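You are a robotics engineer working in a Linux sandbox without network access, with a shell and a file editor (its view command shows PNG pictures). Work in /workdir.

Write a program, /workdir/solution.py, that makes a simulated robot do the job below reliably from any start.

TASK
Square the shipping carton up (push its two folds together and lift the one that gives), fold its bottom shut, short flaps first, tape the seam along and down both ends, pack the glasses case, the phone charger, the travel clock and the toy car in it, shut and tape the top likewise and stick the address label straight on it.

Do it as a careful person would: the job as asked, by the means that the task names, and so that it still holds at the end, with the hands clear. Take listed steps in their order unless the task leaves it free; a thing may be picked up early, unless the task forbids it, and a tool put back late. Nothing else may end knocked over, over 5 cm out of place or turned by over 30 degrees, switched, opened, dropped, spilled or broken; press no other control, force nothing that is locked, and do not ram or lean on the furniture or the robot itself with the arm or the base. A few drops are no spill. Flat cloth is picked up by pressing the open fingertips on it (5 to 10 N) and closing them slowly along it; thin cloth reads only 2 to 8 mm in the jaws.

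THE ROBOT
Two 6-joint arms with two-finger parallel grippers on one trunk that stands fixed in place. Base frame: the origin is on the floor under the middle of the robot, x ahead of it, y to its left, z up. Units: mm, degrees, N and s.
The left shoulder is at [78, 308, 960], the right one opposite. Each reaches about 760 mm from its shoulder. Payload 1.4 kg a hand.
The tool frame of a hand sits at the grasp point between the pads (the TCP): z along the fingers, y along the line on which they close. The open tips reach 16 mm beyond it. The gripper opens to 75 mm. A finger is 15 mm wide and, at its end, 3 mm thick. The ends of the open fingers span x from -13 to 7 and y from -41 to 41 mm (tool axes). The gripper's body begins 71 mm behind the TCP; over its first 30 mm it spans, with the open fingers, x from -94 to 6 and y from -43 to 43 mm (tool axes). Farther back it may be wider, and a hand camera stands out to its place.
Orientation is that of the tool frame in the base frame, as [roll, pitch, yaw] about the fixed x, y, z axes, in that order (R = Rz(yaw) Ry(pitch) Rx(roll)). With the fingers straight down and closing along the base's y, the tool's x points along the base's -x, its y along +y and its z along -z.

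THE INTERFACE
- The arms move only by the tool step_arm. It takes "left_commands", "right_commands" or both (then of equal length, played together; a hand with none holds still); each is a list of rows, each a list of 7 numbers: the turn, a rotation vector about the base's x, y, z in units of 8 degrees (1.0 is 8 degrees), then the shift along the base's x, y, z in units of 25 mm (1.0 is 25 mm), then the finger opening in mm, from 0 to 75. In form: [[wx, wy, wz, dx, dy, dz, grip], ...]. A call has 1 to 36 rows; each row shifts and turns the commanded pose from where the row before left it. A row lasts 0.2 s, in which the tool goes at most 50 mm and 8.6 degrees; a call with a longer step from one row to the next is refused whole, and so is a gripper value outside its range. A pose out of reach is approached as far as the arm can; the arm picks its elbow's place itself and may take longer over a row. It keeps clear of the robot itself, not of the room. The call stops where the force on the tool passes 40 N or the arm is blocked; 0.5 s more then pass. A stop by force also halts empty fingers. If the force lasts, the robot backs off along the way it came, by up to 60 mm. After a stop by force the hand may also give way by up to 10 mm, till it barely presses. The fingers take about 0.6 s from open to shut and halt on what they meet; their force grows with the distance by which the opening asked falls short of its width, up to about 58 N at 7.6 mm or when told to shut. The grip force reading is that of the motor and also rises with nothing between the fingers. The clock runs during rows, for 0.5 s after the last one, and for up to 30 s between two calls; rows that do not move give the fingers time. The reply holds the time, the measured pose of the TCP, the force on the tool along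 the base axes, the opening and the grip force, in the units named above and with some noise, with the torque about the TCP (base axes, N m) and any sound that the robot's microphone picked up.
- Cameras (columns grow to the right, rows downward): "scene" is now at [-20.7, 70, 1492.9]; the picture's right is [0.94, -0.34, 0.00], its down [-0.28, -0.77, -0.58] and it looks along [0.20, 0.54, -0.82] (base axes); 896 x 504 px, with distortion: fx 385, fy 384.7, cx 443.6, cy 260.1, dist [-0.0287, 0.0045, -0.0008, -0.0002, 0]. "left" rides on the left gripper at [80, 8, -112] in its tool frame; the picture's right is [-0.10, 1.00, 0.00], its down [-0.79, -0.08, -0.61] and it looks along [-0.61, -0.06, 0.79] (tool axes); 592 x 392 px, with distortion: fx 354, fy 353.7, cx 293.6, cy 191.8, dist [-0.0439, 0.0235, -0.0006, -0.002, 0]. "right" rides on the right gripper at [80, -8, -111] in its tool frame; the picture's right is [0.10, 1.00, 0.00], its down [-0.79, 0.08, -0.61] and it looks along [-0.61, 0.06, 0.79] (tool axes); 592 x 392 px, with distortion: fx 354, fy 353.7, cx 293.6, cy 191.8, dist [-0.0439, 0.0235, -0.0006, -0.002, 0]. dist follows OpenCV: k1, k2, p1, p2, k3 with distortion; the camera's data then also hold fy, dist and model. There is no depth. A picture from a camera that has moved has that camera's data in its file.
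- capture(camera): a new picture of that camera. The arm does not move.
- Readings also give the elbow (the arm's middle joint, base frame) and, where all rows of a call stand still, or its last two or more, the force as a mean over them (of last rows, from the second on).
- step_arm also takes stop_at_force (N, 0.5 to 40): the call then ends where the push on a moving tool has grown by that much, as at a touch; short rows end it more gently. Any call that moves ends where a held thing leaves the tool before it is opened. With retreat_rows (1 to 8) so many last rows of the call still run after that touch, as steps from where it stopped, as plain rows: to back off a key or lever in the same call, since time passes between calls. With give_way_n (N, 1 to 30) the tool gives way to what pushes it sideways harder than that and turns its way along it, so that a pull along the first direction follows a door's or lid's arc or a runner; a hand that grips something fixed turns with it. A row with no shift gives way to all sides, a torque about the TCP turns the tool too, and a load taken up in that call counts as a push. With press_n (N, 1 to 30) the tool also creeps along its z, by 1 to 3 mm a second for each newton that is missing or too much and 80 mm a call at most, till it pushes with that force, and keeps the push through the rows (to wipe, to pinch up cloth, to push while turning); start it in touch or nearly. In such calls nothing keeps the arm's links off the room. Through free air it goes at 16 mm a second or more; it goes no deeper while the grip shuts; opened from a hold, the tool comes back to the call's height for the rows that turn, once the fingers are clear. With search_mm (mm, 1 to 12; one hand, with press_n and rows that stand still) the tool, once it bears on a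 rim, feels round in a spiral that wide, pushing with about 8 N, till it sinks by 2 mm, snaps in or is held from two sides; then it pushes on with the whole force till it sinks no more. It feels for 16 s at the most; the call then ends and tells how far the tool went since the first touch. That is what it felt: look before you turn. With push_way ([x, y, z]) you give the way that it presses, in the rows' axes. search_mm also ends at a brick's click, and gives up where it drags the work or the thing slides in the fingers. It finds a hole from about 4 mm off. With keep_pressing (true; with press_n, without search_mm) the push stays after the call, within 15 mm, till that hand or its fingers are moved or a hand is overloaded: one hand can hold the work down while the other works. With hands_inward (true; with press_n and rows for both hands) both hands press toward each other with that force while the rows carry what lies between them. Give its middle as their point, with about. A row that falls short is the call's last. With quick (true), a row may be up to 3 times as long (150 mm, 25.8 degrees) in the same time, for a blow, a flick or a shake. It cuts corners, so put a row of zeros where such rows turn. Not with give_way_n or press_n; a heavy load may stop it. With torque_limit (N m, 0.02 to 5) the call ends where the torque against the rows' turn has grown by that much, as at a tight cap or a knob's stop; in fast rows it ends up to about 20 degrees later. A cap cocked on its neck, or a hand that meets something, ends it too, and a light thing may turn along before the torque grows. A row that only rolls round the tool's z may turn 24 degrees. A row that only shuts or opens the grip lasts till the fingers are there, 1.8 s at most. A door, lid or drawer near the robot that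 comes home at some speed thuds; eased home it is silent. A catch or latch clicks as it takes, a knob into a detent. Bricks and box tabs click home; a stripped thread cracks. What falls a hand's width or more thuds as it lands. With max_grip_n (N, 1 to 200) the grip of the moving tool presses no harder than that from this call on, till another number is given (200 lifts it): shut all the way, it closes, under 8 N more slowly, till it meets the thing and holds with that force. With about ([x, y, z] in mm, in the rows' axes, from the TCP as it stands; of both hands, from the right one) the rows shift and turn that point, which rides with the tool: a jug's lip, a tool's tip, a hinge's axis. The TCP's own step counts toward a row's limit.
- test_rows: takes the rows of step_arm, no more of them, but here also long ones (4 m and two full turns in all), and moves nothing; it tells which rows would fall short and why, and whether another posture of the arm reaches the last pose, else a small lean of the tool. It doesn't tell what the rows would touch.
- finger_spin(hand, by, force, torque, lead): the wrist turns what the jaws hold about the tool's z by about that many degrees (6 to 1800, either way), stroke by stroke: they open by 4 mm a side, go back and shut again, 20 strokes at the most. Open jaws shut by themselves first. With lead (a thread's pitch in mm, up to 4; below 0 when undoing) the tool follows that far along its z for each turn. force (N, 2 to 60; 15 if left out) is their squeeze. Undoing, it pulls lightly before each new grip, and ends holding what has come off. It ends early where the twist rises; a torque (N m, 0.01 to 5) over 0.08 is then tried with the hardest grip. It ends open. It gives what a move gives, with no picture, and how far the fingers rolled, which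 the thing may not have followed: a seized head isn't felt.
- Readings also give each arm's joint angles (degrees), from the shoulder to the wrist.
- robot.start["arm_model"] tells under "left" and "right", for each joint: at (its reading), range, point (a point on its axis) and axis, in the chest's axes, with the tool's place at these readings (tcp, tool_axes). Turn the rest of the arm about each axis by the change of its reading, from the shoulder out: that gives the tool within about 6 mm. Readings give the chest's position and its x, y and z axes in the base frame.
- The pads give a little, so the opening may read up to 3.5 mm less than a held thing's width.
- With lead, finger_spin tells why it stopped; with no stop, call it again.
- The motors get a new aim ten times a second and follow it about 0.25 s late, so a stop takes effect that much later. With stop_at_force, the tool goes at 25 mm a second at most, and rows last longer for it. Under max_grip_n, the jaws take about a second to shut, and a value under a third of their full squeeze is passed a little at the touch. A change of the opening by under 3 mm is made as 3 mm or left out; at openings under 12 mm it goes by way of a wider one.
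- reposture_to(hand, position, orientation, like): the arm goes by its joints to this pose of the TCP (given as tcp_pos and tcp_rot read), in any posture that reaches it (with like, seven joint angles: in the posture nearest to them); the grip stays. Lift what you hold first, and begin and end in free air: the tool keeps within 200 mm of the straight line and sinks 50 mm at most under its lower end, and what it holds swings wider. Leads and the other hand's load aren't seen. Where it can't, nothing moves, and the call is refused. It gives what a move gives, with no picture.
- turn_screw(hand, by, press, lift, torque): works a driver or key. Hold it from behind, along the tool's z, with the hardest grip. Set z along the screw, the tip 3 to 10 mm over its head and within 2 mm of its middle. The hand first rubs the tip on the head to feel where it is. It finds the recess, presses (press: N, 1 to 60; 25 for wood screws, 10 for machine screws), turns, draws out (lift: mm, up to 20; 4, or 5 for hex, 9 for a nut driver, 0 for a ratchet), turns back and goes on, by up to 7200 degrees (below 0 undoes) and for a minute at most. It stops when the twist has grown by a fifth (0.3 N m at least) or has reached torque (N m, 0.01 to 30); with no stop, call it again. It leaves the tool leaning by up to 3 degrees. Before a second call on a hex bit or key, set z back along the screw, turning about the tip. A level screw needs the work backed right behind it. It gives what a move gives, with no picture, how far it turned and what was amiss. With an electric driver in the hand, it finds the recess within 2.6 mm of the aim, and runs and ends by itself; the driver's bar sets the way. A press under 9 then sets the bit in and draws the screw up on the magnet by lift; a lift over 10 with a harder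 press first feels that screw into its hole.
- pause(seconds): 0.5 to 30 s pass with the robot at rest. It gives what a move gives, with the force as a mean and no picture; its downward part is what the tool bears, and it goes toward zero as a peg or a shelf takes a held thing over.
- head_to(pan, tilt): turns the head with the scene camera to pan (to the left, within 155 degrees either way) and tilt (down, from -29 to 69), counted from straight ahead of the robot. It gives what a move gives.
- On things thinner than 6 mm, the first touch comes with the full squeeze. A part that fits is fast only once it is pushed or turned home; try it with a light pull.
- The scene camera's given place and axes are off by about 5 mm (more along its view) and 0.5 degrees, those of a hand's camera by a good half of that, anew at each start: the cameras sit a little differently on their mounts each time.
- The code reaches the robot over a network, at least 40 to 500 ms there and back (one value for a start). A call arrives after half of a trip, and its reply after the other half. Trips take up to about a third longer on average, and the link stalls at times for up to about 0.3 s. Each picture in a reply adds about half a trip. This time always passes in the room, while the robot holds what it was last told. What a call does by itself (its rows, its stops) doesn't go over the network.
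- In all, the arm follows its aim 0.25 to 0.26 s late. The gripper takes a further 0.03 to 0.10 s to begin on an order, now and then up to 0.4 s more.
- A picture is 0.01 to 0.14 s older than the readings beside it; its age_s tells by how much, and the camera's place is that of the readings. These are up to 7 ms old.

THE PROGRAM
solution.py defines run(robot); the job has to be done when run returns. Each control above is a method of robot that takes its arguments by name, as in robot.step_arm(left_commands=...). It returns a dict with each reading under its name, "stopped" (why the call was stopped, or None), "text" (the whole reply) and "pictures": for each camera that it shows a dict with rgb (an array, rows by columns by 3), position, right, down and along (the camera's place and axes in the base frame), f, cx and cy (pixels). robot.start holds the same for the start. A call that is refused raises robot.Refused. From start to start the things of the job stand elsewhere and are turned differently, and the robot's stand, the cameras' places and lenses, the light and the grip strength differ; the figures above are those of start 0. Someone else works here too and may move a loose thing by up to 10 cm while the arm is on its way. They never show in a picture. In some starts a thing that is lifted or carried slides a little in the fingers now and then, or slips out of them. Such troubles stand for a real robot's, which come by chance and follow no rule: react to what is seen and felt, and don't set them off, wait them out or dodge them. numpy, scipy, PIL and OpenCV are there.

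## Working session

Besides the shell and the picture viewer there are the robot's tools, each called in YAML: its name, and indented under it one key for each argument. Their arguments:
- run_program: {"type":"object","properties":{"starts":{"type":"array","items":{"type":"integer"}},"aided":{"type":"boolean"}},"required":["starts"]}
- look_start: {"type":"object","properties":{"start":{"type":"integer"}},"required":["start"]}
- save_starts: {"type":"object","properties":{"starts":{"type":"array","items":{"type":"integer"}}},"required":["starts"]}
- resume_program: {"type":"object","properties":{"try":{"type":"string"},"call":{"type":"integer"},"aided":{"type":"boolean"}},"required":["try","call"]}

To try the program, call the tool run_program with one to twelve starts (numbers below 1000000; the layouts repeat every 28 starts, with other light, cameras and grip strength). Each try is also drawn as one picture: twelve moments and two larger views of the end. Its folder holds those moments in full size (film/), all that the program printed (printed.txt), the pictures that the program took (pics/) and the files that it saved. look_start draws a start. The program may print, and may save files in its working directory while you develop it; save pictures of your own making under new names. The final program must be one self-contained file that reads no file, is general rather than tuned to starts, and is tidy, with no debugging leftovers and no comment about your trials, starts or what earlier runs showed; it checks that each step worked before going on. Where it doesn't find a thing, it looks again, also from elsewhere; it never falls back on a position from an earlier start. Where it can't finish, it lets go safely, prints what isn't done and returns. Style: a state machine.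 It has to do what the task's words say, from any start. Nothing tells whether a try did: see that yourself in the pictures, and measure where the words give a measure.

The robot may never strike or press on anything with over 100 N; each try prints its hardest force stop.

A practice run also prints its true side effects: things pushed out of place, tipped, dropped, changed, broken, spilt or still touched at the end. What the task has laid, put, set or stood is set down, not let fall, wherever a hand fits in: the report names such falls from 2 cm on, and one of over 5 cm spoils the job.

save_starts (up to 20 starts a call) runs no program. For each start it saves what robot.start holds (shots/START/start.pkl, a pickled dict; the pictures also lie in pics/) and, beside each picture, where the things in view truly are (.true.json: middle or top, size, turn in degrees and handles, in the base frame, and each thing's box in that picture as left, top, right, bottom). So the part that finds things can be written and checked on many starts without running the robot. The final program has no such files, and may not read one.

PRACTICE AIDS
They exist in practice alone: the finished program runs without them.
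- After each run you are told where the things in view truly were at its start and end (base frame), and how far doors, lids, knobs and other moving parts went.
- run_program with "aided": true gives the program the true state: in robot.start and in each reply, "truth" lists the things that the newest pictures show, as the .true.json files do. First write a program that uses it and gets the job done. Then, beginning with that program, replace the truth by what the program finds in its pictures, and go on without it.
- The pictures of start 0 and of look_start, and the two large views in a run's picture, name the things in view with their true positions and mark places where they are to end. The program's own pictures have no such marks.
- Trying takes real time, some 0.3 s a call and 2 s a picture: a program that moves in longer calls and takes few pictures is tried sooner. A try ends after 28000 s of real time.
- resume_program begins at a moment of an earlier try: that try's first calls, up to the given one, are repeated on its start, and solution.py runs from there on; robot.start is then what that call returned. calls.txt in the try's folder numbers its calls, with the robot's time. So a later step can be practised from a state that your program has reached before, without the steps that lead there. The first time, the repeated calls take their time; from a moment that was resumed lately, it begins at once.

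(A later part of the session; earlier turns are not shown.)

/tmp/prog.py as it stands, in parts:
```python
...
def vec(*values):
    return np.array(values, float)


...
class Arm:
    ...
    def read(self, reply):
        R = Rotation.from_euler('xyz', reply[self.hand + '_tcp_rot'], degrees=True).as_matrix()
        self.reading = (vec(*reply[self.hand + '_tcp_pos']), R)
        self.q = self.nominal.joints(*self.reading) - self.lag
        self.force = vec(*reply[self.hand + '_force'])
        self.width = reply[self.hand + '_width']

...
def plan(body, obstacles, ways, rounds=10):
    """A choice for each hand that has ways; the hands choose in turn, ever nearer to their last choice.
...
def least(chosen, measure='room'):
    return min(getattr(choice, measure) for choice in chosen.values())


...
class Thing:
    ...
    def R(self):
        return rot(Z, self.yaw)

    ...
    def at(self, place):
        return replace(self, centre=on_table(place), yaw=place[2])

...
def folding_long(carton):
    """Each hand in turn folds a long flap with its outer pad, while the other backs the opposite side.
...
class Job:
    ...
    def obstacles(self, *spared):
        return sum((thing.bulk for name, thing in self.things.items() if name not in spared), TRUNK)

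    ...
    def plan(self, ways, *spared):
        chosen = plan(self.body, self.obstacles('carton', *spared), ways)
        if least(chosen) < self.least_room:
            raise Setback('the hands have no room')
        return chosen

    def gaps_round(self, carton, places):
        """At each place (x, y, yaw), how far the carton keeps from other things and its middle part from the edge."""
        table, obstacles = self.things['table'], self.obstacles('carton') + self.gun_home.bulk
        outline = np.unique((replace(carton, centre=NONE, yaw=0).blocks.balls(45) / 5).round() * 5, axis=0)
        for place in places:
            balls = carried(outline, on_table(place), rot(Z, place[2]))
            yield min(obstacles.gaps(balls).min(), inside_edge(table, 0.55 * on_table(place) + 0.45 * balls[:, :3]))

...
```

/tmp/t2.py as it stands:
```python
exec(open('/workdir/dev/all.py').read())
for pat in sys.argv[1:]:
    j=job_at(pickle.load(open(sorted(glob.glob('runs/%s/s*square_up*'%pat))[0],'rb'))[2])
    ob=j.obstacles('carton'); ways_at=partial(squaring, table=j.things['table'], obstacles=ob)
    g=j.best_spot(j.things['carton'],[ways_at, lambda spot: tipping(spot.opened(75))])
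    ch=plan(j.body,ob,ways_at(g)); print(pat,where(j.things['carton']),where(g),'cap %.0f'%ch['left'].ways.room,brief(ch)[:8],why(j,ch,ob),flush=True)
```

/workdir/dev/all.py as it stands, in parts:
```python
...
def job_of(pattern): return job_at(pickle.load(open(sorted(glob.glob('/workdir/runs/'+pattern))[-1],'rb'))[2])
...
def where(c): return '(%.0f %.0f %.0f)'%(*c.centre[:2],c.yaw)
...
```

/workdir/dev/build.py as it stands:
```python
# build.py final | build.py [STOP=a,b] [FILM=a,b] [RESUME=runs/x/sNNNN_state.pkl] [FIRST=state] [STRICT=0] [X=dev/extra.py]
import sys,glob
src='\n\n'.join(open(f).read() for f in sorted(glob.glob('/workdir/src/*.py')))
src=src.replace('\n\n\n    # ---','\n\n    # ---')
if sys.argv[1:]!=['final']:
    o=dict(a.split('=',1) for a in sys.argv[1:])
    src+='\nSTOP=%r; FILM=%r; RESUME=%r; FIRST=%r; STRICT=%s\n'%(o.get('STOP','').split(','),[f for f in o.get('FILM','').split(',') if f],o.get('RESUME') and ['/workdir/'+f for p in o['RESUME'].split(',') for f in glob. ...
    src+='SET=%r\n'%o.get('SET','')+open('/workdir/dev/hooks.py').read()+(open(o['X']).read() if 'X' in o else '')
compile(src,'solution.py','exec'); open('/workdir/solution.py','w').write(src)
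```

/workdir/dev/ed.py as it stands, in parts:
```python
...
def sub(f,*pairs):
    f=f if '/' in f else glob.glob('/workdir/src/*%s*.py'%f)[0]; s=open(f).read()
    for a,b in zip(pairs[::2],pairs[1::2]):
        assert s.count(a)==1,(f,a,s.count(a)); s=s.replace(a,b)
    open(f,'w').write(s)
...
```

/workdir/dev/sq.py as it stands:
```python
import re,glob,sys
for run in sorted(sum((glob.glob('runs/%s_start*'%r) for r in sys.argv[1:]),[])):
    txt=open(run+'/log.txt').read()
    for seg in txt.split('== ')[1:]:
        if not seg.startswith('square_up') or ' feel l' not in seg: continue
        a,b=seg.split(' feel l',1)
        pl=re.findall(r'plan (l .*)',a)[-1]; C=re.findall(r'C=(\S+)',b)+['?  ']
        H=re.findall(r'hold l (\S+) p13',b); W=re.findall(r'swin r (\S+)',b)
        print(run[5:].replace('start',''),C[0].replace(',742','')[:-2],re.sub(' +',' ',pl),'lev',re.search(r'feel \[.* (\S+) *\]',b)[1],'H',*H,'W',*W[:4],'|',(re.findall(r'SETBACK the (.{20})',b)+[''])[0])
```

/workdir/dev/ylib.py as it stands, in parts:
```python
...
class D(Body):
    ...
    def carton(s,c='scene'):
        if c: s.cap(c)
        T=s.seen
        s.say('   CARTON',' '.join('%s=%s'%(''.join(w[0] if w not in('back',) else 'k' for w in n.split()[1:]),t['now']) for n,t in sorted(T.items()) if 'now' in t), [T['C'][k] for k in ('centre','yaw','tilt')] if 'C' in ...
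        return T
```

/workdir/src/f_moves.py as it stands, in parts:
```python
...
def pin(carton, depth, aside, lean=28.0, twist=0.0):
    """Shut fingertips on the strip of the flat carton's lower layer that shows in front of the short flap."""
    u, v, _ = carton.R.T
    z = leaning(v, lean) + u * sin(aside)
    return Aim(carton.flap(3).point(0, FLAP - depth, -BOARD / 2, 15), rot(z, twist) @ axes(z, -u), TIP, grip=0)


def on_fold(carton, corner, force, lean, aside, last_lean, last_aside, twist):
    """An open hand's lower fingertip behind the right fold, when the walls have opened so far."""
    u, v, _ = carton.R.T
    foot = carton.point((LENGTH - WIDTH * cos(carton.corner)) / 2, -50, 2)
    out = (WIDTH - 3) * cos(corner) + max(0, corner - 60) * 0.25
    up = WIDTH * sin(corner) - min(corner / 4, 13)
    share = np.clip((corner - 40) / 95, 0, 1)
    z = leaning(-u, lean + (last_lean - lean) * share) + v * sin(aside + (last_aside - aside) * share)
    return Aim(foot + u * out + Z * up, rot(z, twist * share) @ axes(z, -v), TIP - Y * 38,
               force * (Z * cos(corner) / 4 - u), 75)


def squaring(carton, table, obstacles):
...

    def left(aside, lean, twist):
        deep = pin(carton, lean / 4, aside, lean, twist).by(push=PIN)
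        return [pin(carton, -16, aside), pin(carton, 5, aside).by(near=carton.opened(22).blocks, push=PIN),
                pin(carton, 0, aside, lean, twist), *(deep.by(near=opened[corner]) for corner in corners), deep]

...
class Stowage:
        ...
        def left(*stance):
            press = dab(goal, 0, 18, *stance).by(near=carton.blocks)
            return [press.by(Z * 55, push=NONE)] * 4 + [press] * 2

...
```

```bash
cd /workdir && cp src_108/f_moves.py src/f_moves.py && cat > /tmp/e.py <<'EOF'
exec(open('/workdir/dev/ed.py').read())
sub('f_moves','''def on_fold(carton''','''def lean_back(aside, lean):
    """The lean of the pinning hand, made enough for the rising flap to pass it."""
    return np.maximum(lean, 39 - 0.8 * aside)


def on_fold(carton''',
'''    def left(aside, lean, twist):
''','''    def left(aside, lean, twist):
        lean = lean_back(aside, lean)
''')
sub('g_job','''        u, v, _ = carton.R.T

        def hold_down''','''        (u, v, _), lean = carton.R.T, lean_back(aside, lean)

        def hold_down''')
EOF
python3 /tmp/e.py; time python3 /tmp/t2.py 109_start106 109_start108 100_start78 109_start111 105_start94 105_start97; python3 dev/sq.py 109
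```

```text
109_start106 (371 -131 -101) (507 -144 -84) cap 3 l 3/3 [  l[ 0 46  0] 14:near12@1 | r[25  0 35  0  0] 
109_start108 (390 152 -71) (460 204 -75) cap 7 l 7/7 [- l[-5 45 -1] 10:ob26@2 12:near12@1 20:arm32@6 | r[18  9 42 24  7] 13:ob5@0 14:lo2@4 24:arm27@6
100_start78 (372 -129 -102) (373 -198 -131) cap 9 l 9/5 [1 l[18 42 -8] 17:near8@1 | r[ 19 -10  29 -11   1] 4:ob27@0 24:near5@3
109_start111 (447 -55 -89) (466 -52 -109) cap 22 l 17/17  l[ 7 45 -2] 17:near8@1 | r[25  1 35 -2  4] 
105_start94 (489 -1 -96) (465 12 -39) cap 25 l 17/16  l[ 9 43  0] 17:near8@1 17:lo2@2 22:ob27@2 | r[18 35 31 13 17] 24:arm37@2
105_start97 (382 32 -125) (433 26 -103) cap 23 l 17/11  l[ 9 34 -9] 17:near24@3 | r[ 25  -3  34 -17  12] 
109_102 ? l 15/14 [ 2 39 -4] r 25/23 [24 2 43 6 34] lev 0.8 H 0,1,-2 -1,-1,-1 W 2,-3,-4 2,0,2 2,1,0 2,2,34 | 
109_103 584,226/-107 l 17/17 [ 7 46 0] r 25/20 [30 1 72 11 21] lev 0.7 H -2,1,-2 -3,2,-4 W 2,-3,-7 2,1,1 1,-2,-2 4,8,39 | 
109_104 ? l 17/17 [ 7 46 0] r 25/23 [18 10 41 -1 11] lev 1.7 H -4,1,-2 -2,2,-3 W 2,0,0 1,0,2 12,20,8 | finger has slipped o
109_104 ? l 17/17 [ 7 46 0] r 25/24 [19 5 44 1 18] lev 1.4 H -4,1,-2 -3,-1,-3 W 0,1,-1 0,1,1 0,0,-1 5,3,37 | 
109_105 479,252/-71 l 17/17 [ 7 46 2] r 25/20 [27 19 41 35 27] lev -0.2 H -1,-2,-2 0,-3,-2 W 6,1,-1 3,5,1 4,6,1 5,6,40 | 
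109_106 445,-72/-88 l 12/8 [ -5 36 -12] r 25/25 [25 -2 33 -4 0] lev 0.1 H -3,-3,-3 -6,-1,-3 W 3,-2,-3 -2,1,-1 4,1,-2 1,11,1 | carton has fallen fl
109_106 432,-17/-85 l 13/6 [-3 32 -7] r 25/25 [25 0 35 -4 4] lev -0.8 H -2,2,-2 -1,-3,-2 W 1,5,2 0,4,3 6,10,-4 0,10,4 | carton has fallen fl
109_106 428,-42/-79 l 12/7 [-5 33 -1] r 25/25 [25 -1 35 -3 3] lev 0. H -2,-1,-3 0,-4,-3 W 9,0,-1 -1,3,4 -1,13,-2 -2,11,5 | carton has fallen fl
109_106 442,-63/-85 l 13/9 [-3 35 -9] r 25/25 [25 -1 37 -1 -1] lev -0.5 H -1,-4,-2 0,-4,-3 W 7,0,-2 -2,3,1 -3,19,3 | finger has slipped o
109_106 444,-102/-86 l 13/9 [-2 35 -9] r 25/25 [25 1 35 -4 -4] lev -0.4 H -2,-2,-3 -5,0,-3 W 3,2,1 0,3,1 5,11,-5 0,13,3 | carton has fallen fl
109_106 443,-52/-85 l 11/8 [-8 38 -6] r 25/25 [25 0 35 0 -1] lev 0.3 H -2,-2,-3 W -4,21,1 | finger has slipped o
109_107 497,-70/-124 l 17/17 [ 7 46 -2] r 25/25 [25 1 36 -5 2] lev 0.4 H -5,-1,-3 -5,-1,-4 W 4,-1,1 2,1,2 8,4,5 5,2,34 | 
109_108 438,277/-83 l 10/8 [-10 39 -3] r 20/18 [20 8 49 13 14] lev -1.4 H -1,-3,-2 W 1,26,7 | finger has slipped o
109_108 444,276/-78 l 9/9 [-4 45 -3] r 15/13 [18 9 44 24 5] lev -2.2 H 0,1,-2 0,-2,-2 W 1,-4,-4 0,0,1 1,-1,1 6,6,40 | 
109_109 488,9/-106 l 17/17 [ 7 46 -2] r 14/13 [18 8 33 -1 1] lev -0.5 H -2,0,-2 -2,-2,-2 W 4,0,0 4,0,1 5,1,1 3,-1,34 | 
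109_110 520,21/-94 l 17/17 [ 7 46 0] r 22/21 [18 15 36 3 5] lev -0.5 H -1,0,-2 -2,-2,-2 W 6,0,1 5,1,4 6,2,4 4,-2,36 | 
109_111 448,25/-88 l 17/11 [ 6 33 -6] r 25/25 [24 1 32 -4 2] lev -0.1 H -3,-2,-2 -3,-1,-2 W 2,0,2 3,0,2 3,1,1 -1,-7,35 | 
109_113 541,-77/-124 l 17/17 [ 7 46 0] r 22/21 [18 1 33 -3 1] lev -0. H -5,1,-3 -4,0,-5 W 6,-1,3 5,0,3 9,3,4 6,1,35 | 
real	1m37.603s
user	1m30.323s
sys	0m7.371s
```

```bash
cd /workdir && ls runs/109_start106/s00* | head -5; python3 dev/build.py RESUME='109_start106/s0059*' STOP=fold_short_flaps STRICT=6
```

```text
runs/109_start106/s0000_look_round.pkl
runs/109_start106/s0012_calibrate.pkl
runs/109_start106/s0059_square_up.pkl
runs/109_start106/s0096_recover.pkl
```

resume_program:
  try: "109_start106"
  call: 59
  aided: true

```text
start 106: the program ran to its end; ended at 305 s after 51 calls; force stops 0; side effects: none; picture: runs/111_start106/film.png
truly, at the start (base frame, mm): shipping carton middle [383.0, -57.0, 742.0], turned -102.0 degrees; glasses case middle [277.0, -572.0, 762.0], turned -120.0 degrees; shipping carton inside top [339.0, -48.0, 818.0], turned -102.0 degrees; phone charger middle [241.0, -458.0, 758.0], turned -126.0 degrees; travel clock middle [198.0, -520.0, 772.0], turned -117.0 degrees; toy car middle [157.0, -586.0, 763.0], turned -119.0 degrees; address label middle [447.0, -522.0, 815.0], turned -99.0 degrees; shipping carton left bottom flap middle [307.0, -6.0, 748.0], turned to 0.0 degrees (shut 90.0, open 0.0); shipping carton front bottom flap middle [296.0, -39.0, 742.0], turned to 0.0 degrees (shut 90.0, open 0.0); lost property tray middle [238.0, -547.0, 747.0], turned -122.0 degrees; shipping carton left wall middle [390.0, -23.0, 748.0], turned to 2.0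 degrees (shut 90.0, open 0.0); shipping carton back bottom flap middle [266.0, -186.0, 751.0], turned to 0.0 degrees (shut 90.0, open 0.0); shipping carton back wall middle [353.0, -204.0, 751.0], turned to 178.0 degrees (shut 90.0, open 0.0); shipping carton left top flap middle [473.0, -40.0, 748.0], turned to 0.0 degrees (shut 90.0, open 0.0); shipping carton right bottom flap middle [262.0, -221.0, 744.0], turned to -0.0 degrees (shut 90.0, open 0.0); shipping carton front top flap middle [470.0, -75.0, 742.0], turned to 0.0 degrees (shut 90.0, open 0.0)
truly, at the end (base frame, mm): shipping carton middle [375.0, -56.0, 866.0], turned -88.0 degrees; glasses case middle [277.0, -572.0, 762.0], turned -120.0 degrees; shipping carton inside top [452.0, -53.0, 911.0], turned -88.0 degrees; phone charger middle [241.0, -458.0, 758.0], turned -126.0 degrees; travel clock middle [198.0, -520.0, 772.0], turned -117.0 degrees; toy car middle [157.0, -586.0, 763.0], turned -119.0 degrees; address label middle [447.0, -522.0, 815.0], turned -99.0 degrees; shipping carton right bottom flap middle [456.0, -172.0, 951.0], turned to 1.4 degrees (shut 90.0, open 0.0)
truly, parts that move: shipping carton left bottom flap turns from 90 (shut) to 0 (open) degrees: 0 at the start, 0 to 0.4 on the way, 0.3 at the end; shipping carton front bottom flap turns from 90 (shut) to 0 (open) degrees: 0 at the start, 0 to 0 on the way, -0 at the end; shipping carton left wall turns from 90 (shut) to 0 (open) degrees: 2 at the start, 2 to 135 on the way, 83.4 at the end; shipping carton back bottom flap turns from 90 (shut) to 0 (open) degrees: 0 at the start, -1.6 to 1.5 on the way, 1.5 at the end; shipping carton back wall turns from 90 (shut) to 0 (open) degrees: 178 at the start, 45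 to 178 on the way, 96.6 at the end; shipping carton left top flap turns from 90 (shut) to 0 (open) degrees: 0 at the start, 0 to 0 on the way, 0 at the end; shipping carton right bottom flap turns from 90 (shut) to 0 (open) degrees: -0 at the start, -0 to 1.5 on the way, 1.4 at the end; shipping carton front top flap turns from 90 (shut) to 0 (open) degrees: 0 at the start, 0 to 0.1 on the way, 0 at the end
```

```bash
cd /workdir && grep -n "^==\|SETBACK" runs/111_start106/log.txt | cut -c1-220; python3 dev/sq.py 111; echo; grep -n "^==\|SETBACK" runs/109_start103/log.txt | cut -c1-260 | tail -42
```

```text
2:== square_up 59 t 0 cpu 0.3
25:== tip_over 99 t 268.4 cpu 29.5
32:== stop fold_short_flaps 110 303.8
111_106 ? l 8/3 [ 4 36 -16] r 25/25 [24 0 33 0 2] lev -0.1 H -3,-1,-3 -5,-2,-2 W 6,-1,1 1,1,2 3,6,1 0,-8,35 | 

1:== look_round 0 t 0 cpu 0.5
3:== calibrate 6 t 16.2 cpu 7.4
17:== square_up 53 t 92.2 cpu 11.5
41:== tip_over 91 t 211.0 cpu 42.0
51:== fold_short_flaps 107 t 297.9 cpu 92.8
76:SETBACK a short flap still stands up ['fold_short_flaps']
77:== recover 136 t 386.0 cpu 158.0
84:== fold_short_flaps 144 t 398.1 cpu 160.9
91:SETBACK the carton is out of square ['fold_short_flaps']
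92:== recover 155 t 450.6 cpu 215.2
99:== fold_short_flaps 163 t 465.5 cpu 218.1
132:== fold_long_flaps 200 t 625.6 cpu 393.9
165:== tape 242 t 741.3 cpu 480.1
197:== tape 299 t 898.7 cpu 516.4
233:== tip_over 363 t 1088.6 cpu 556.1
243:== tip_over 386 t 1182.2 cpu 592.9
250:== pack 396 t 1211.2 cpu 595.2
270:== pack 435 t 1311.7 cpu 620.3
287:== pack 473 t 1416.2 cpu 645.7
304:== pack 507 t 1513.0 cpu 673.5
322:== fold_short_flaps 539 t 1596.7 cpu 687.8
343:== fold_long_flaps 564 t 1637.1 cpu 691.1
349:SETBACK the hands have no room ['fold_long_flaps', 'perform', 'begin', 'g', 'plan']
350:== recover 572 t 1690.5 cpu 758.4
356:== fold_long_flaps 580 t 1702.9 cpu 759.1
362:SETBACK the arm was stopped (out of reach) ['fold_long_flaps', 'perform', 'insist', 'go']
363:== recover 591 t 1750.0 cpu 813.9
371:== fold_long_flaps 599 t 1765.0 cpu 815.4
381:SETBACK the arm was stopped (out of reach) ['fold_long_flaps', 'perform', 'insist', 'go']
382:== recover 617 t 1839.6 cpu 870.9
390:== fold_long_flaps 625 t 1854.2 cpu 872.4
396:SETBACK the arm was stopped (stopped in row 2 (left hand): the arm was blocked (hand on something outside); the commanded pose is now the measured one) ['fold_long_flaps', 'perform', 'insist', 'go']
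397:== recover 632 t 1897.8 cpu 923.0
404:== fold_long_flaps 640 t 1912.9 cpu 924.5
414:SETBACK the hands have no room ['fold_long_flaps', 'perform', 'begin', 'g', 'plan']
415:== recover 653 t 1998.8 cpu 991.2
422:== fold_long_flaps 661 t 2011.3 cpu 991.9
423:SETBACK the hands have no room ['fold_long_flaps', 'perform', 'begin', 'g', 'plan']
```

```bash
cd /workdir; sed -n '132,164p;322,423p' runs/109_start103/log.txt | cut -c1-200
```

```text
== fold_long_flaps 200 t 625.6 cpu 393.9
  plan l 25/20 [28 30  0] r 25/24 [44 18  0]
  restate l [-2.  3.  4.] False
  restate r [-2. -0. -0.] False
208 perf l 0,-2,-2 p0 w75 r 2,-1,1 p0 w74 lbf=94 rbf=95 C=435,39,866/-34/90
  seen 211 (474 107 -35.3) S c90 [89  0 92  0] -> (473 112 -32.3) S c90 [94  0 92  0] 0.90 err [-3.  8.  1.] 1.7 lbf=94
  seen 211 (475 81 -76.6) S c90 [89  0 92  0] -> (448 99 -91.8) S c90 [90  0 92  0] 0.31 err [-64.  63.   1.] -57.8 lbf=94
  plan l 14/12 [27 28  0] r 14/12 [26 -1  0]
218 insi l 1,0,-7 p0 w48 r -1,0,2 p0 w34 lbf=94 rbf=95 C=435,39,866/-34/90
219 insi l 0,0,-5 p2 w48 r 1,2,3 p2 w35 kbf=3 lbf=94 rbf=95 C=437,43,866/-32/90
220 insi l 0,0,-4 p5 w48 r 1,3,3 p5 w35 kbf=12 fbf=6 lbf=94 rbf=95 C=437,42,866/-32/89
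221 insi l 1,0,-5 p7 w48 r 2,3,3 p6 w35 kbf=21 fbf=7 lbf=94 rbf=95 C=436,40,866/-31/90
222 insi l 2,1,-6 p7 w48 r 2,3,3 p5 w35 kbf=36 fbf=7 lbf=94 rbf=95 C=436,40,866/-31/90
223 insi l 2,1,-6 p7 w45 r 1,2,3 p3 w35 kbf=50 fbf=7 lbf=94 rbf=95 C=436,40,866/-31/90
224 insi l 3,3,-6 p7 w37 r 0,1,2 p2 w35 kbf=64 fbf=5 lbf=94 rbf=95 C=436,40,866/-31/90
225 insi l 4,4,-7 p6 w28 r 0,0,3 p1 w34 kbf=82 fbf=4 lbf=94 rbf=95 C=436,40,866/-31/90
226 insi l 5,5,0 p7 w21 r 0,-2,2 p0 w34 lbf=94 rbf=95 C=435,39,866/-31/90
227 insi l 1,-2,-4 p0 w24 r 0,0,0 p0 w34 kbf=61 lbf=94 rbf=95 C=435,39,866/-31/90
228 insi l 1,-2,-4 p0 w24 r 0,1,0 p0 w34 kbf=47 lbf=94 rbf=95 C=433,36,866/-30/90
229 insi l 0,0,-4 p0 w44 r 1,1,1 p0 w48 kbf=47 lbf=94 rbf=95 C=433,36,866/-30/90
230 insi l -3,-2,0 p0 w45 r 1,1,1 p0 w48 lbf=94 rbf=95 C=433,36,866/-30/90
231 insi l 0,3,-1 p2 w45 r 3,2,5 p2 w49 fbf=7 ftf=3 lbf=94 rbf=95 C=432,34,866/-30/90
232 insi l -2,2,0 p6 w44 r 1,2,5 p5 w49 fbf=16 ftf=3 lbf=94 rbf=95 C=432,34,866/-30/90
233 insi l -3,0,0 p7 w44 r 1,3,2 p7 w49 fbf=28 ftf=4 lbf=94 rbf=95 C=431,33,866/-30/90
234 insi l -3,1,0 p6 w44 r 1,4,1 p6 w49 fbf=40 ftf=4 lbf=94 rbf=95 C=431,33,866/-30/90
235 insi l -3,1,-1 p5 w44 r -1,2,0 p6 w43 fbf=50 ftf=4 lbf=94 rbf=95 C=431,32,866/-30/90
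236 insi l -2,1,-1 p4 w45 r -1,2,-3 p6 w37 fbf=65 ftf=5 lbf=94 rbf=95 C=431,32,866/-30/90
237 insi l -1,2,-1 p2 w45 r -1,2,-4 p6 w28 fbf=79 ftf=5 lbf=94 rbf=95 C=431,32,866/-30/90
238 insi l -1,3,-1 p0 w45 r -1,1,-2 p7 w22 ftf=5 lbf=94 rbf=95 C=431,32,866/-30/90
239 insi l -1,-1,-1 p0 w44 r 3,4,1 p0 w25 kbf=60 fbf=58 lbf=94 rbf=95 C=432,34,866/-30/90
240 insi l 0,-2,-3 p0 w44 r 1,-1,1 p0 w25 kbf=53 fbf=46 lbf=94 rbf=95 C=433,34,866/-30/90
  seen 242 (473 112 -32.3) S c90 [90 46 90 46] -> (472 106 -29.2) S c90 [90 51 90 54] 0.79 err [2. 5. 1.] 0.8 kbf=53 lbf=94
  seen 242 (473 112 -32.3) S c90 [94  0 92  0] -> (478 105 -24.8) S c90 [94  0 92  0] 0.33 err [13.  1.  1.] 5.2 kbf=53 lbf=94
== fold_short_flaps 539 t 1596.7 cpu 687.8
  plan l 18/17 [11 21  0] r 25/24 [ 16 -23   0]
545 insi l 4,-4,3 p2 w75 r -4,2,-4 p2 w75 ltf=4 rtf=4 rw=87 C=396,-5,792/116/90
546 insi l 3,-3,3 p4 w75 r -2,-2,-2 p4 w75 ltf=14 rtf=16 rw=87 C=396,-5,792/116/90
547 insi l 2,-2,4 p4 w75 r -2,-3,-1 p4 w75 ltf=28 rtf=30 rw=87 C=396,-5,792/116/90
548 insi l 3,-2,5 p4 w75 r -4,-1,-2 p4 w75 ltf=46 rtf=44 rw=87 C=396,-5,792/116/90
549 insi l 4,-4,4 p4 w75 r -3,-1,-2 p4 w75 ltf=62 rtf=58 rw=87 C=396,-5,792/116/90
550 insi l 5,-4,3 p4 w75 r -3,-2,0 p4 w75 ltf=75 rtf=72 rw=87 C=396,-5,792/116/90
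551 insi l 6,-6,3 p4 w75 r -3,-2,-2 p4 w75 rtf=86 rw=87 C=396,-5,792/116/90
552 insi l 6,-3,2 p4 w60 r -4,1,2 p2 w65 ltf=113 rtf=118 rw=87 C=396,-5,792/116/90
553 insi l 4,-2,6 p4 w40 r -4,1,2 p3 w58 ltf=122 rtf=136 rw=87 C=396,-5,792/116/90
  >> 554 stopped in row 2 (left hand): the held thing left the tool; the commanded pose is now the measured one
554 insi l 0,0,0 p0 w31 r 0,0,0 p0 w52 ltf=126 rtf=151 rw=87 C=397,-6,792/116/90
557 insi l 2,0,-2 p5 w30 r -3,1,0 p3 w52 ltf=128 rtf=151 rw=87 C=397,-6,792/116/90
558 insi l -1,0,-6 p4 w18 r -3,0,-3 p3 w49 ltf=133 rtf=164 rw=87 C=397,-8,792/117/90
559 insi l -2,0,-5 p3 w34 r -3,0,-5 p3 w56 ltf=126 rtf=156 rw=87 C=397,-8,792/117/90
560 insi l 5,-4,3 p0 w64 r -6,8,2 p0 w63 ltf=116 rtf=119 rw=87 C=397,-8,792/117/90
561 insi l -1,0,0 p0 w75 r -2,3,-3 p0 w74 ltf=77 rtf=93 rw=87 C=397,-8,792/117/90
562 insi l -1,-2,0 p0 w75 r 0,1,-1 p0 w74 ltf=77 rtf=93 rw=87 C=397,-8,792/117/90
  seen 564 (466 39 -61.7) S c90 [89  0 89  0] -> (464 37 -60.5) S c90 [78  0 91  0] 0.84 err [134.  83.   1.] -177.5 
  seen 564 (466 39 -61.7) S c90 [0 0 0 0] -> (465 37 -60.6) S c90 [0 0 0 0] 0.62 err [135.  83.   1.] -177.6 
== fold_long_flaps 564 t 1637.1 cpu 691.1
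  plan l 25/24 [ 19 -26   0   0   0] r 25/21 [44  9  0 -4 -2]
  restate r [-0. -3. -1.] False
570 perf l 0,2,-3 p0 w40 r 0,-1,-3 p0 w40 ltf=77 rtf=93 rw=87 C=441,-23,792/146/90
  seen 572 (482 53 -31.9) S c90 [78  0 91  0] -> (480 52 -32.1) S c90 [77  0 91  0] 0.88 err [ 79. 140.   1.] -178.1 
  seen 572 (464 37 -60.5) S c90 [78  0 91  0] -> (480 52 -32.1) S c90 [77  0 91  0] 0.88 err [ 80. 140.   1.] -178.1 
SETBACK the hands have no room ['fold_long_flaps', 'perform', 'begin', 'g', 'plan']
== recover 572 t 1690.5 cpu 758.4
574 reco l -4,0,4 p0 w65  C=441,-23,792/146/90
576 reco r -3,-1,1 p0 w66  C=441,-23,792/146/90
577 back l -3,0,3 p0 w65  C=441,-23,792/146/90
578 back r -4,0,2 p0 w66  C=441,-23,792/146/90
  seen 580 (480 52 -32.1) S c90 [77  0 91  0] -> (480 52 -32.2) S c90 [76  0 91  0] 0.88 err [ 79. 140.   1.] -178.2 
== fold_long_flaps 580 t 1702.9 cpu 759.1
  plan l 4/-2 [33 32  0] r 4/4 [15 -1  0]
589 insi l -1,0,3 p0 w48 r 2,3,8 p0 w36 ltf=82 rtf=93 rw=87 C=441,-23,792/146/90
590 insi l -5,-3,3 p2 w48 r 0,1,4 p2 w36 ktf=4 ltf=87 rtf=93 rw=87 C=441,-22,792/146/90
  >> 591 left hand out of reach, approached as far as the arm can: row 1 (row 1: the arm would meet the other arm; short by 8.0 mm and 1.0 degrees)
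591 insi l 0,0,0 p0 w48 r 0,0,0 p0 w36 ktf=5 ltf=87 rtf=93 rw=87 C=441,-22,792/146/90
SETBACK the arm was stopped (out of reach) ['fold_long_flaps', 'perform', 'insist', 'go']
== recover 591 t 1750.0 cpu 813.9
  restate l [ 1.  2. -1.] False
593 reco l 2,2,-1 p0 w73 ltf=87 rtf=93 rw=87 C=446,-17,792/148/90
595 reco r 1,0,1 p0 w60 ltf=84 rtf=93 rw=87 C=446,-17,792/148/90
596 back l 1,0,-1 p0 w73 ltf=84 rtf=93 rw=87 C=446,-17,792/148/90
597 back r 0,0,-3 p0 w60 ltf=77 rtf=93 rw=87 C=446,-17,792/148/90
  seen 599 (480 52 -32.2) S c90 [90 46 90 46] -> (485 60 -31.0) S c90 [90  4 90 -3] 0.86 err [ 79. 142.   1.] -179.0 
  seen 599 (480 52 -32.2) S c90 [76  0 91  0] -> (484 58 -30.2) S c90 [77  0 91  0] 0.79 err [ 76. 141.   1.] -178.2 
== fold_long_flaps 599 t 1765.0 cpu 815.4
  plan l 25/25 [ 15 -15   0   0   0] r 25/25 [-9 14  0  0  0]
606 perf l -1,0,-1 p0 w40 r -2,0,-1 p0 w40 rtf=93 rw=87 C=430,-49,792/146/90
  seen 608 (471 23 -32.0) S c90 [77  0 91  0] -> (470 26 -32.1) S c90 [77  0 91  0] 0.86 err [ 81. 140.   1.] -178.1 
  seen 608 (484 58 -30.2) S c90 [77  0 91  0] -> (470 26 -32.1) S c90 [77  0 91  0] 0.84 err [ 81. 140.   1.] -178.1 
  plan l 4/-1 [33 31  0] r 4/4 [14  0  0]
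615 insi l -2,0,-4 p0 w48 r 1,1,2 p0 w36 ltf=86 rtf=93 C=430,-49,792/146/90
616 insi l -5,-3,-3 p2 w48 r -1,0,4 p2 w36 ftf=4 ltf=87 rtf=93 C=430,-49,792/146/90
  >> 617 left hand out of reach, approached as far as the arm can: row 1 (row 1: the arm would meet the other arm; short by 7.0 mm and 1.0 degrees)
617 insi l 0,0,0 p0 w48 r 0,0,0 p0 w36 ktf=5 ftf=4 ltf=87 rtf=93 C=430,-49,792/147/90
SETBACK the arm was stopped (out of reach) ['fold_long_flaps', 'perform', 'insist', 'go']
== recover 617 t 1839.6 cpu 870.9
  restate l [ 2.  2. -1.] False
619 reco l 2,2,-1 p0 w74 ftf=3 ltf=87 rtf=93 rw=88 C=433,-44,792/147/90
621 reco r 1,1,2 p0 w61 ltf=84 rtf=93 rw=88 C=434,-44,792/147/90
622 back l -1,-1,-4 p0 w74 ltf=84 rtf=93 rw=88 C=434,-44,792/147/90
623 back r 0,-2,-1 p0 w61 ltf=77 rtf=93 rw=88 C=434,-44,792/147/90
  seen 625 (470 26 -32.1) S c90 [90 46 90 46] -> (474 33 -31.7) S c90 [90  4 90 -2] 0.82 err [ 80. 142.   1.] -178.7 
  seen 625 (470 26 -32.1) S c90 [77  0 91  0] -> (472 31 -31.1) S c90 [77  0 91  0] 0.79 err [ 78. 141.   1.] -178.1 
== fold_long_flaps 625 t 1854.2 cpu 872.4
  plan l 4/-1 [32 30  0] r 4/4 [14  0  0]
630 insi l -1,0,-2 p0 w48 r -1,0,2 p0 w36 ltf=87 rtf=93 rw=88 C=434,-44,792/147/90
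631 insi l -5,-3,-3 p2 w48 r -3,1,2 p2 w36 ktf=4 ftf=5 ltf=89 rtf=93 rw=88 C=434,-44,792/147/90
  >> 632 left hand out of reach, approached as far as the arm can: row 2 (row 2: the arm would meet the other arm; short by 8.0 mm and 1.0 degrees) right hand out of reach, approached as far as the ar
632 insi l 0,0,0 p0 w48 r 0,0,0 p0 w36 ftf=4 rtf=93 rw=88 C=434,-44,792/147/90
SETBACK the arm was stopped (stopped in row 2 (left hand): the arm was blocked (hand on something outside); the commanded pose is now the measured one) ['fold_long_flaps', 'perform', 'insist', 'go']
== recover 632 t 1897.8 cpu 923.0
634 reco l 1,1,0 p0 w73 ftf=4 ltf=89 rtf=93 rw=88 C=434,-44,792/147/90
636 reco r 0,0,1 p0 w61 ltf=87 rtf=93 rw=88 C=434,-44,792/147/90
637 back l 1,0,-3 p0 w73 ltf=87 rtf=93 rw=88 C=434,-44,792/147/90
638 back r -1,0,-2 p0 w61 ltf=77 rtf=93 rw=88 C=434,-44,792/147/90
  seen 640 (472 31 -31.1) S c90 [90 46 90 46] -> (474 33 -31.7) S c90 [90  4 90 -2] 0.82 err [ 80. 142.   1.] -178.7 
  seen 640 (472 31 -31.1) S c90 [77  0 91  0] -> (473 32 -31.2) S c90 [77  0 91  0] 0.80 err [ 78. 141.   1.] -178.2 
== fold_long_flaps 640 t 1912.9 cpu 924.5
  plan l 25/25 [ 15 -15   0   0   0] r 23/21 [ 6 19  0  0 -3]
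  restate l [-0.  2. -0.] False
646 perf l -1,-1,-1 p0 w40 r 1,0,0 p0 w40 rtf=93 rw=88 C=431,12,792/142/90
  seen 648 (481 84 -37.4) S c90 [77  0 91  0] -> (476 83 -36.5) S c90 [77  0 91  0] 0.88 err [ 91. 133.   1.] -178.5 
  seen 648 (473 32 -31.2) S c90 [77  0 91  0] -> (476 83 -36.5) S c90 [77  0 91  0] 0.89 err [ 91. 133.   1.] -178.5 
  plan l 25/24 [  8 -17   0   0   0] r 23/20 [30 20  0 -2 -3]
651 perf l 0,0,-1 p0 w40 r 0,-1,-3 p0 w40 rtf=93 rw=88 C=436,14,792/141/90
  seen 653 (485 85 -38.3) S c90 [77  0 91  0] -> (481 84 -37.1) S c90 [77  0 91  0] 0.84 err [ 92. 131.   1.] -178.1 
  seen 653 (476 83 -36.5) S c90 [77  0 91  0] -> (481 84 -37.1) S c90 [77  0 91  0] 0.84 err [ 92. 131.   1.] -178.1 
SETBACK the hands have no room ['fold_long_flaps', 'perform', 'begin', 'g', 'plan']
== recover 653 t 1998.8 cpu 991.2
  restate l [-1.  2. -0.] False
655 reco l -2,0,1 p0 w65  C=436,14,792/141/90
657 reco r -2,0,0 p0 w65  C=436,14,792/141/90
658 back l 0,1,0 p0 w65  C=436,14,792/141/90
659 back r -2,1,1 p0 w65  C=436,14,792/141/90
  seen 661 (481 84 -37.1) S c90 [77  0 91  0] -> (481 84 -37.4) S c90 [77  0 91  0] 0.85 err [ 92. 131.   1.] -178.4 
== fold_long_flaps 661 t 2011.3 cpu 991.9
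SETBACK the hands have no room ['fold_long_flaps', 'perform', 'begin', 'g', 'plan']
```

View /workdir/runs/109_start103/film.png

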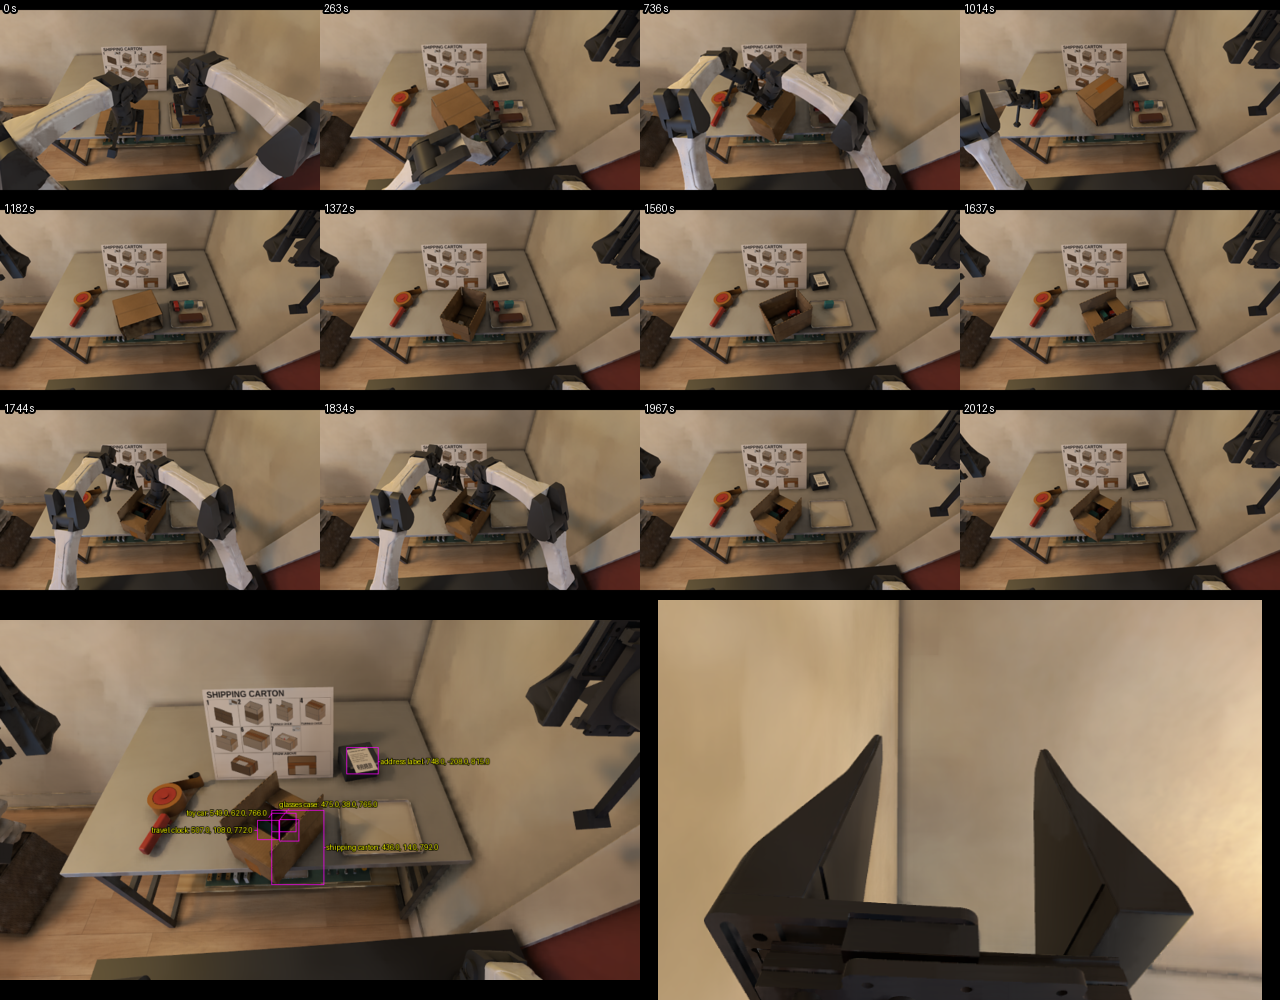

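```bash
cd /workdir && sed -n 136,235p src/f_moves.py
```

```text
def truing(carton):
    return means_of_moving(carton, carton)


def pinching(carton, goal, **sides):
    """Each hand pinches the open flap on a side; so they take the carton to its goal."""
    def path(side, along, slant, face, first_bend, last_bend):
        def hold(share, lift, grip=0, back=0.0):
            held = carton.on_way(goal, share, lift)
            flap, bend = held.flap(side), carton.upper[side] + first_bend + (last_bend - first_bend) * share
            R = axes(flap.along * sin(slant) - flap.radial(bend) * cos(slant), flap.along * np.sign(face))
            return Aim(flap.point(bend, 58 + back, 0, along), R, grip=grip, near=held.blocks if grip else Blocks())

        return [hold(0, 0, 56, 45), hold(0, 0, 56), hold(0, 0), *(hold(*stage) for stage in STAGES),
                hold(1, 0, 40), hold(1, 0, 40, 42)]

    spread, bend = (45, 14) if carton.lying else (85, 5) if 1 in sides.values() else (30, 5)
    return {hand: Ways(partial(path, side), (-spread, 0, spread), (-55, 0, 55), FACES, *[(-bend, 0, bend)] * 2)
            for hand, side in sides.items()}


def with_flaps(carton, **angles):
    """The carton with its upper flaps at these angles: short and long, or far and near for one long flap."""
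    names = (('short',), ('far', 'long'), ('short',), ('near', 'long'))
    return replace(carton, upper=tuple(next((angles[name] for name in own if name in angles), old)
                                       for own, old in zip(names, carton.upper)))


def fingertip(flap, into, across, face, near, point, push=NONE, grip=75, finger=INNER):
    """An aim for one fingertip of a hand that leans into the carton over a flap's hinge, and closes across it."""
    closing = flap.radial(90 - into)
    z = times(rot(closing, across), flap.radial(180 - into))
    at = TIP + Y * np.sign(face) * finger * grip / 2
    return Aim(point, axes(z, cross(closing * np.sign(face), z)), at, push, grip, near)


def folding_short(carton):
    """An open hand's leading finger folds a short flap in; astride the wall, the jaws then crease it beyond flat."""
    near = with_flaps(carton, short=170).blocks

    def path(side, *stance):
        flap = carton.flap(side)
        tip = partial(fingertip, flap, *stance, near)
        crease = SHALLOW_CREASE if side == 0 and any(carton.lower) else DEEP_CREASE
        return [tip(flap.point(0, 61, 28)),
                *(tip(flap.point(angle, 61 - angle / 9, 4), flap.normal(angle) * -min(2 + angle / 6, 5))
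                  for angle in range(0, 91, 15)),
                *(tip(flap.point(90, inside, -below), Z * -4, grip) for inside, below, grip in crease),
                tip(flap.point(90, 42, -25), grip=64), tip(flap.point(90, 45, 30)), tip(flap.point(90, -30, 45))]

    return {hand: Ways(partial(path, side), (0, 12, 22), (-50, 0, 50), FACES)
            for hand, side in zip(HANDS, (2, 0))}


def folding_long(carton):
    """Each hand in turn folds a long flap with its outer pad, while the other backs the opposite side.

    So that the carton does not tip, the left hand keeps its own flap down as it backs its side.
    On the packed carton one short flap is creased less, and the right hand keeps that down.
    """
    packed = any(carton.lower)
    shut = with_flaps(carton, short=95, long=90).blocks
    thrusts = [force * cos(angle) for angle, force, _ in LONG_FOLD]

    def path(side, into, across, face):
        flap, first = carton.flap(side), min(carton.upper[side], 50)
        along = 50.0 * packed * (side - 2)

        def tip(angle, radius, off, grip):
            return fingertip(flap, into, across, face, shut + Blocks(flap.block(angle)),
                             flap.point(angle, radius, off, along), NONE, grip, OUTER)

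        above, astride, released = tip(first, 88, 16, 48), tip(first, 64, 16, 48), tip(60, 60, 8, 26)
        fold = [tip(max(angle, first), 64, 2, grip).by(push=flap.normal(angle) * -force)
                for angle, force, grip in LONG_FOLD]
        fold = [astride, *fold, released, released.by(Z * 40)]
        if side == 1:
            on = fingertip(flap, into, across, face, shut, flap.point(90, 31, 2, along), grip=46)
            backing = [on.by(flap.inward * 9, push=flap.inward * thrust, brace=Z * -11) for thrust in thrusts]
            return [above, *fold, on.by(Z * 50), on.by(brace=Z * -8), *backing, on.by(Z * 20), on.by(Z * 50)]
        on = tip(first, 30, 7, 35)
        if packed:
            on = fingertip(flap, 6, 2 * np.sign(face), face, shut, flap.point(90, 24, 0, along + 5), grip=36)
            above = on.by(Z * 92)
        backing = [on.by(flap.inward * 9 - Z * 3, push=flap.inward * thrust, brace=Z * -3 * packed)
                   for thrust in thrusts]
        return [above, on, *backing, on, on.by(Z * 30), astride, *fold]

    return {hand: Ways(partial(path, side), (24 - 6 * side, 30 - 5 * side, 36), (-40, 0, 40), FACES)
            for hand, side in zip(HANDS, (1, 3))}


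# The tape gun in the left hand, whose fingers slant along the handle toward the roller.
GUN_HOLD, GUN_AXES = vec(-55, -17, 29), axes(leaning(X, 42), -X)
GUN_BALLS = np.array([(*vec(35, 8, 29) + 30 * heading(angle), 30) for angle in range(0, 360, 60)]
                     + [(x, y, z, 13) for x, y in ((143, -52), (125, -30), (105, -5)) for z in (13, 45)]
                     + [(x, -17, 29, 17) for x in range(-140, -20, 25)]
                     + [(x, -34 - x / 10, 3, 5) for x in range(-30, 120, 36)], float)
```

```bash
cd /workdir && cat > /tmp/t3.py <<'EOF'
exec(open('/workdir/dev/all.py').read())
j=job_of('109_start103/s0564*')
c=j.things['carton']; ob=j.obstacles('carton')
print(where(c), c.upper, c.lower)
for n,t in j.things.items(): print(n, where(t), np.round(getattr(t,'size',0)))
for yaw in (10,0,-10,-20,-30,-40,-50,-60):
    for x in (420,460,500,540):
        row=[]
        for y in (-80,-20,40,100,160,220):
            p=vec(x,y,yaw); g=next(j.gaps_round(c,[p]))
            r=least(plan(j.body,ob,folding_long(c.at(p)),5))
            row.append('%4.0f/%4.0f'%(g,r))
        print(yaw,x,' '.join(row),flush=True)
EOF
time python3 /tmp/t3.py
```

```text
(464 37 -61) (np.float64(78.28692179107944), np.float64(5.25837374987983e-05), np.float64(91.36836640350622), np.float64(6.803265825739434e-05)) (np.float64(90.0), np.float64(90.0), np.float64(90.0), np.float64(90.00000020348271))
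carton (464 37 -61) 0
tray (523 -223 89) 0
label (755 -196 99) 0
feeder (773 -192 -80) 0
leaflet (764 107 -91) 0
table (814 113 -91) 0
gun (613 451 346) 0
10 420  -38/ -49  -39/ -44  -40/ -61  -41/ -87  -42/ -84  -43/ -76
10 460    0/ -55    0/ -70   -0/ -90   -1/-107   -2/ -92   -3/ -99
10 500    0/ -87    0/-101   40/-121   39/-114   38/-100   37/-123
10 540    0/-119    0/-133   45/-136   79/-121   78/-117   63/-149
0 420  -33/ -49  -34/ -44  -35/ -42  -36/ -66  -38/ -51  -39/ -66
0 460    0/ -44    2/ -52    5/ -72    4/ -74    2/ -59    1/ -88
0 500    0/ -71    1/ -84   45/ -99   44/ -82   42/ -79   41/-112
0 540    0/-103    1/-116   61/-105   84/ -89   82/-105   73/-137
-10 420  -37/  -3  -38/ -27  -39/ -39  -40/ -32  -42/ -27  -43/ -57
-10 460    0/ -44    0/ -40    1/ -52   -0/ -41   -2/ -44   -3/ -79
-10 500    0/ -53    0/ -65   41/ -66   40/ -49   38/ -68   37/-102
-10 540    0/ -85    0/ -90   50/ -72   80/ -65   78/ -94   77/-127
-20 420  -41/   9  -42/   9  -43/ -15  -44/   2  -45/ -27  -46/ -52
-20 460   -1/ -22   -2/ -40   -3/ -24   -4/ -15   -5/ -36   -6/ -73
-20 500    0/ -39    0/ -45   33/ -32   36/ -29   35/ -60   34/ -95
-20 540    0/ -66    0/ -57   34/ -39   76/ -56   75/ -86   74/-119
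-30 420  -42/  10  -44/   9  -45/   9  -46/   5  -47/ -28  -48/ -48
-30 460   -2/  10   -4/  -1   -5/   5   -6/   1   -7/ -31   -8/ -69
-30 500    0/ -39    0/ -17   22/   2   34/ -26   33/ -55   32/ -90
-30 540    0/ -31    0/ -23   23/ -26   74/ -48   73/ -79   72/-114
-40 420  -42/  10  -43/  10  -44/  10  -46/  10  -47/ -29  -48/ -48
-40 460   -2/  10   -3/  10   -4/   8   -6/   5   -7/ -29   -8/ -67
-40 500    0/ -30    0/   0   16/   3   34/ -27   33/ -52   32/ -88
-40 540    0/ -63    0/ -48   16/ -36   73/ -30   73/ -30   72/ -36
-50 420  -41/  10  -42/  10  -43/  10  -44/  10  -45/  -2  -46/ -32
-50 460   -1/ -28   -2/  10   -3/  10   -4/   4   -5/ -27   -6/ -56
-50 500    0/ -58    0/ -40   13/ -28   36/ -28   35/ -50   34/ -26
-50 540    0/ -89    0/ -72   14/ -61   69/ -54   75/ -54   68/ -51
-60 420  -37/   7  -38/  10  -39/  10  -40/  11  -42/   6  -43/ -26
-60 460    0/ -53    0/ -33    1/  -4   -0/  -2   -2/ -28   -3/ -43
-60 500    0/ -83    0/ -65   13/ -52   40/ -45   38/ -43   37/ -67
-60 540    0/-115    0/ -97   13/ -85   68/ -67   78/ -48   57/ -27
real	0m28.733s
user	0m26.087s
sys	0m2.802s
```

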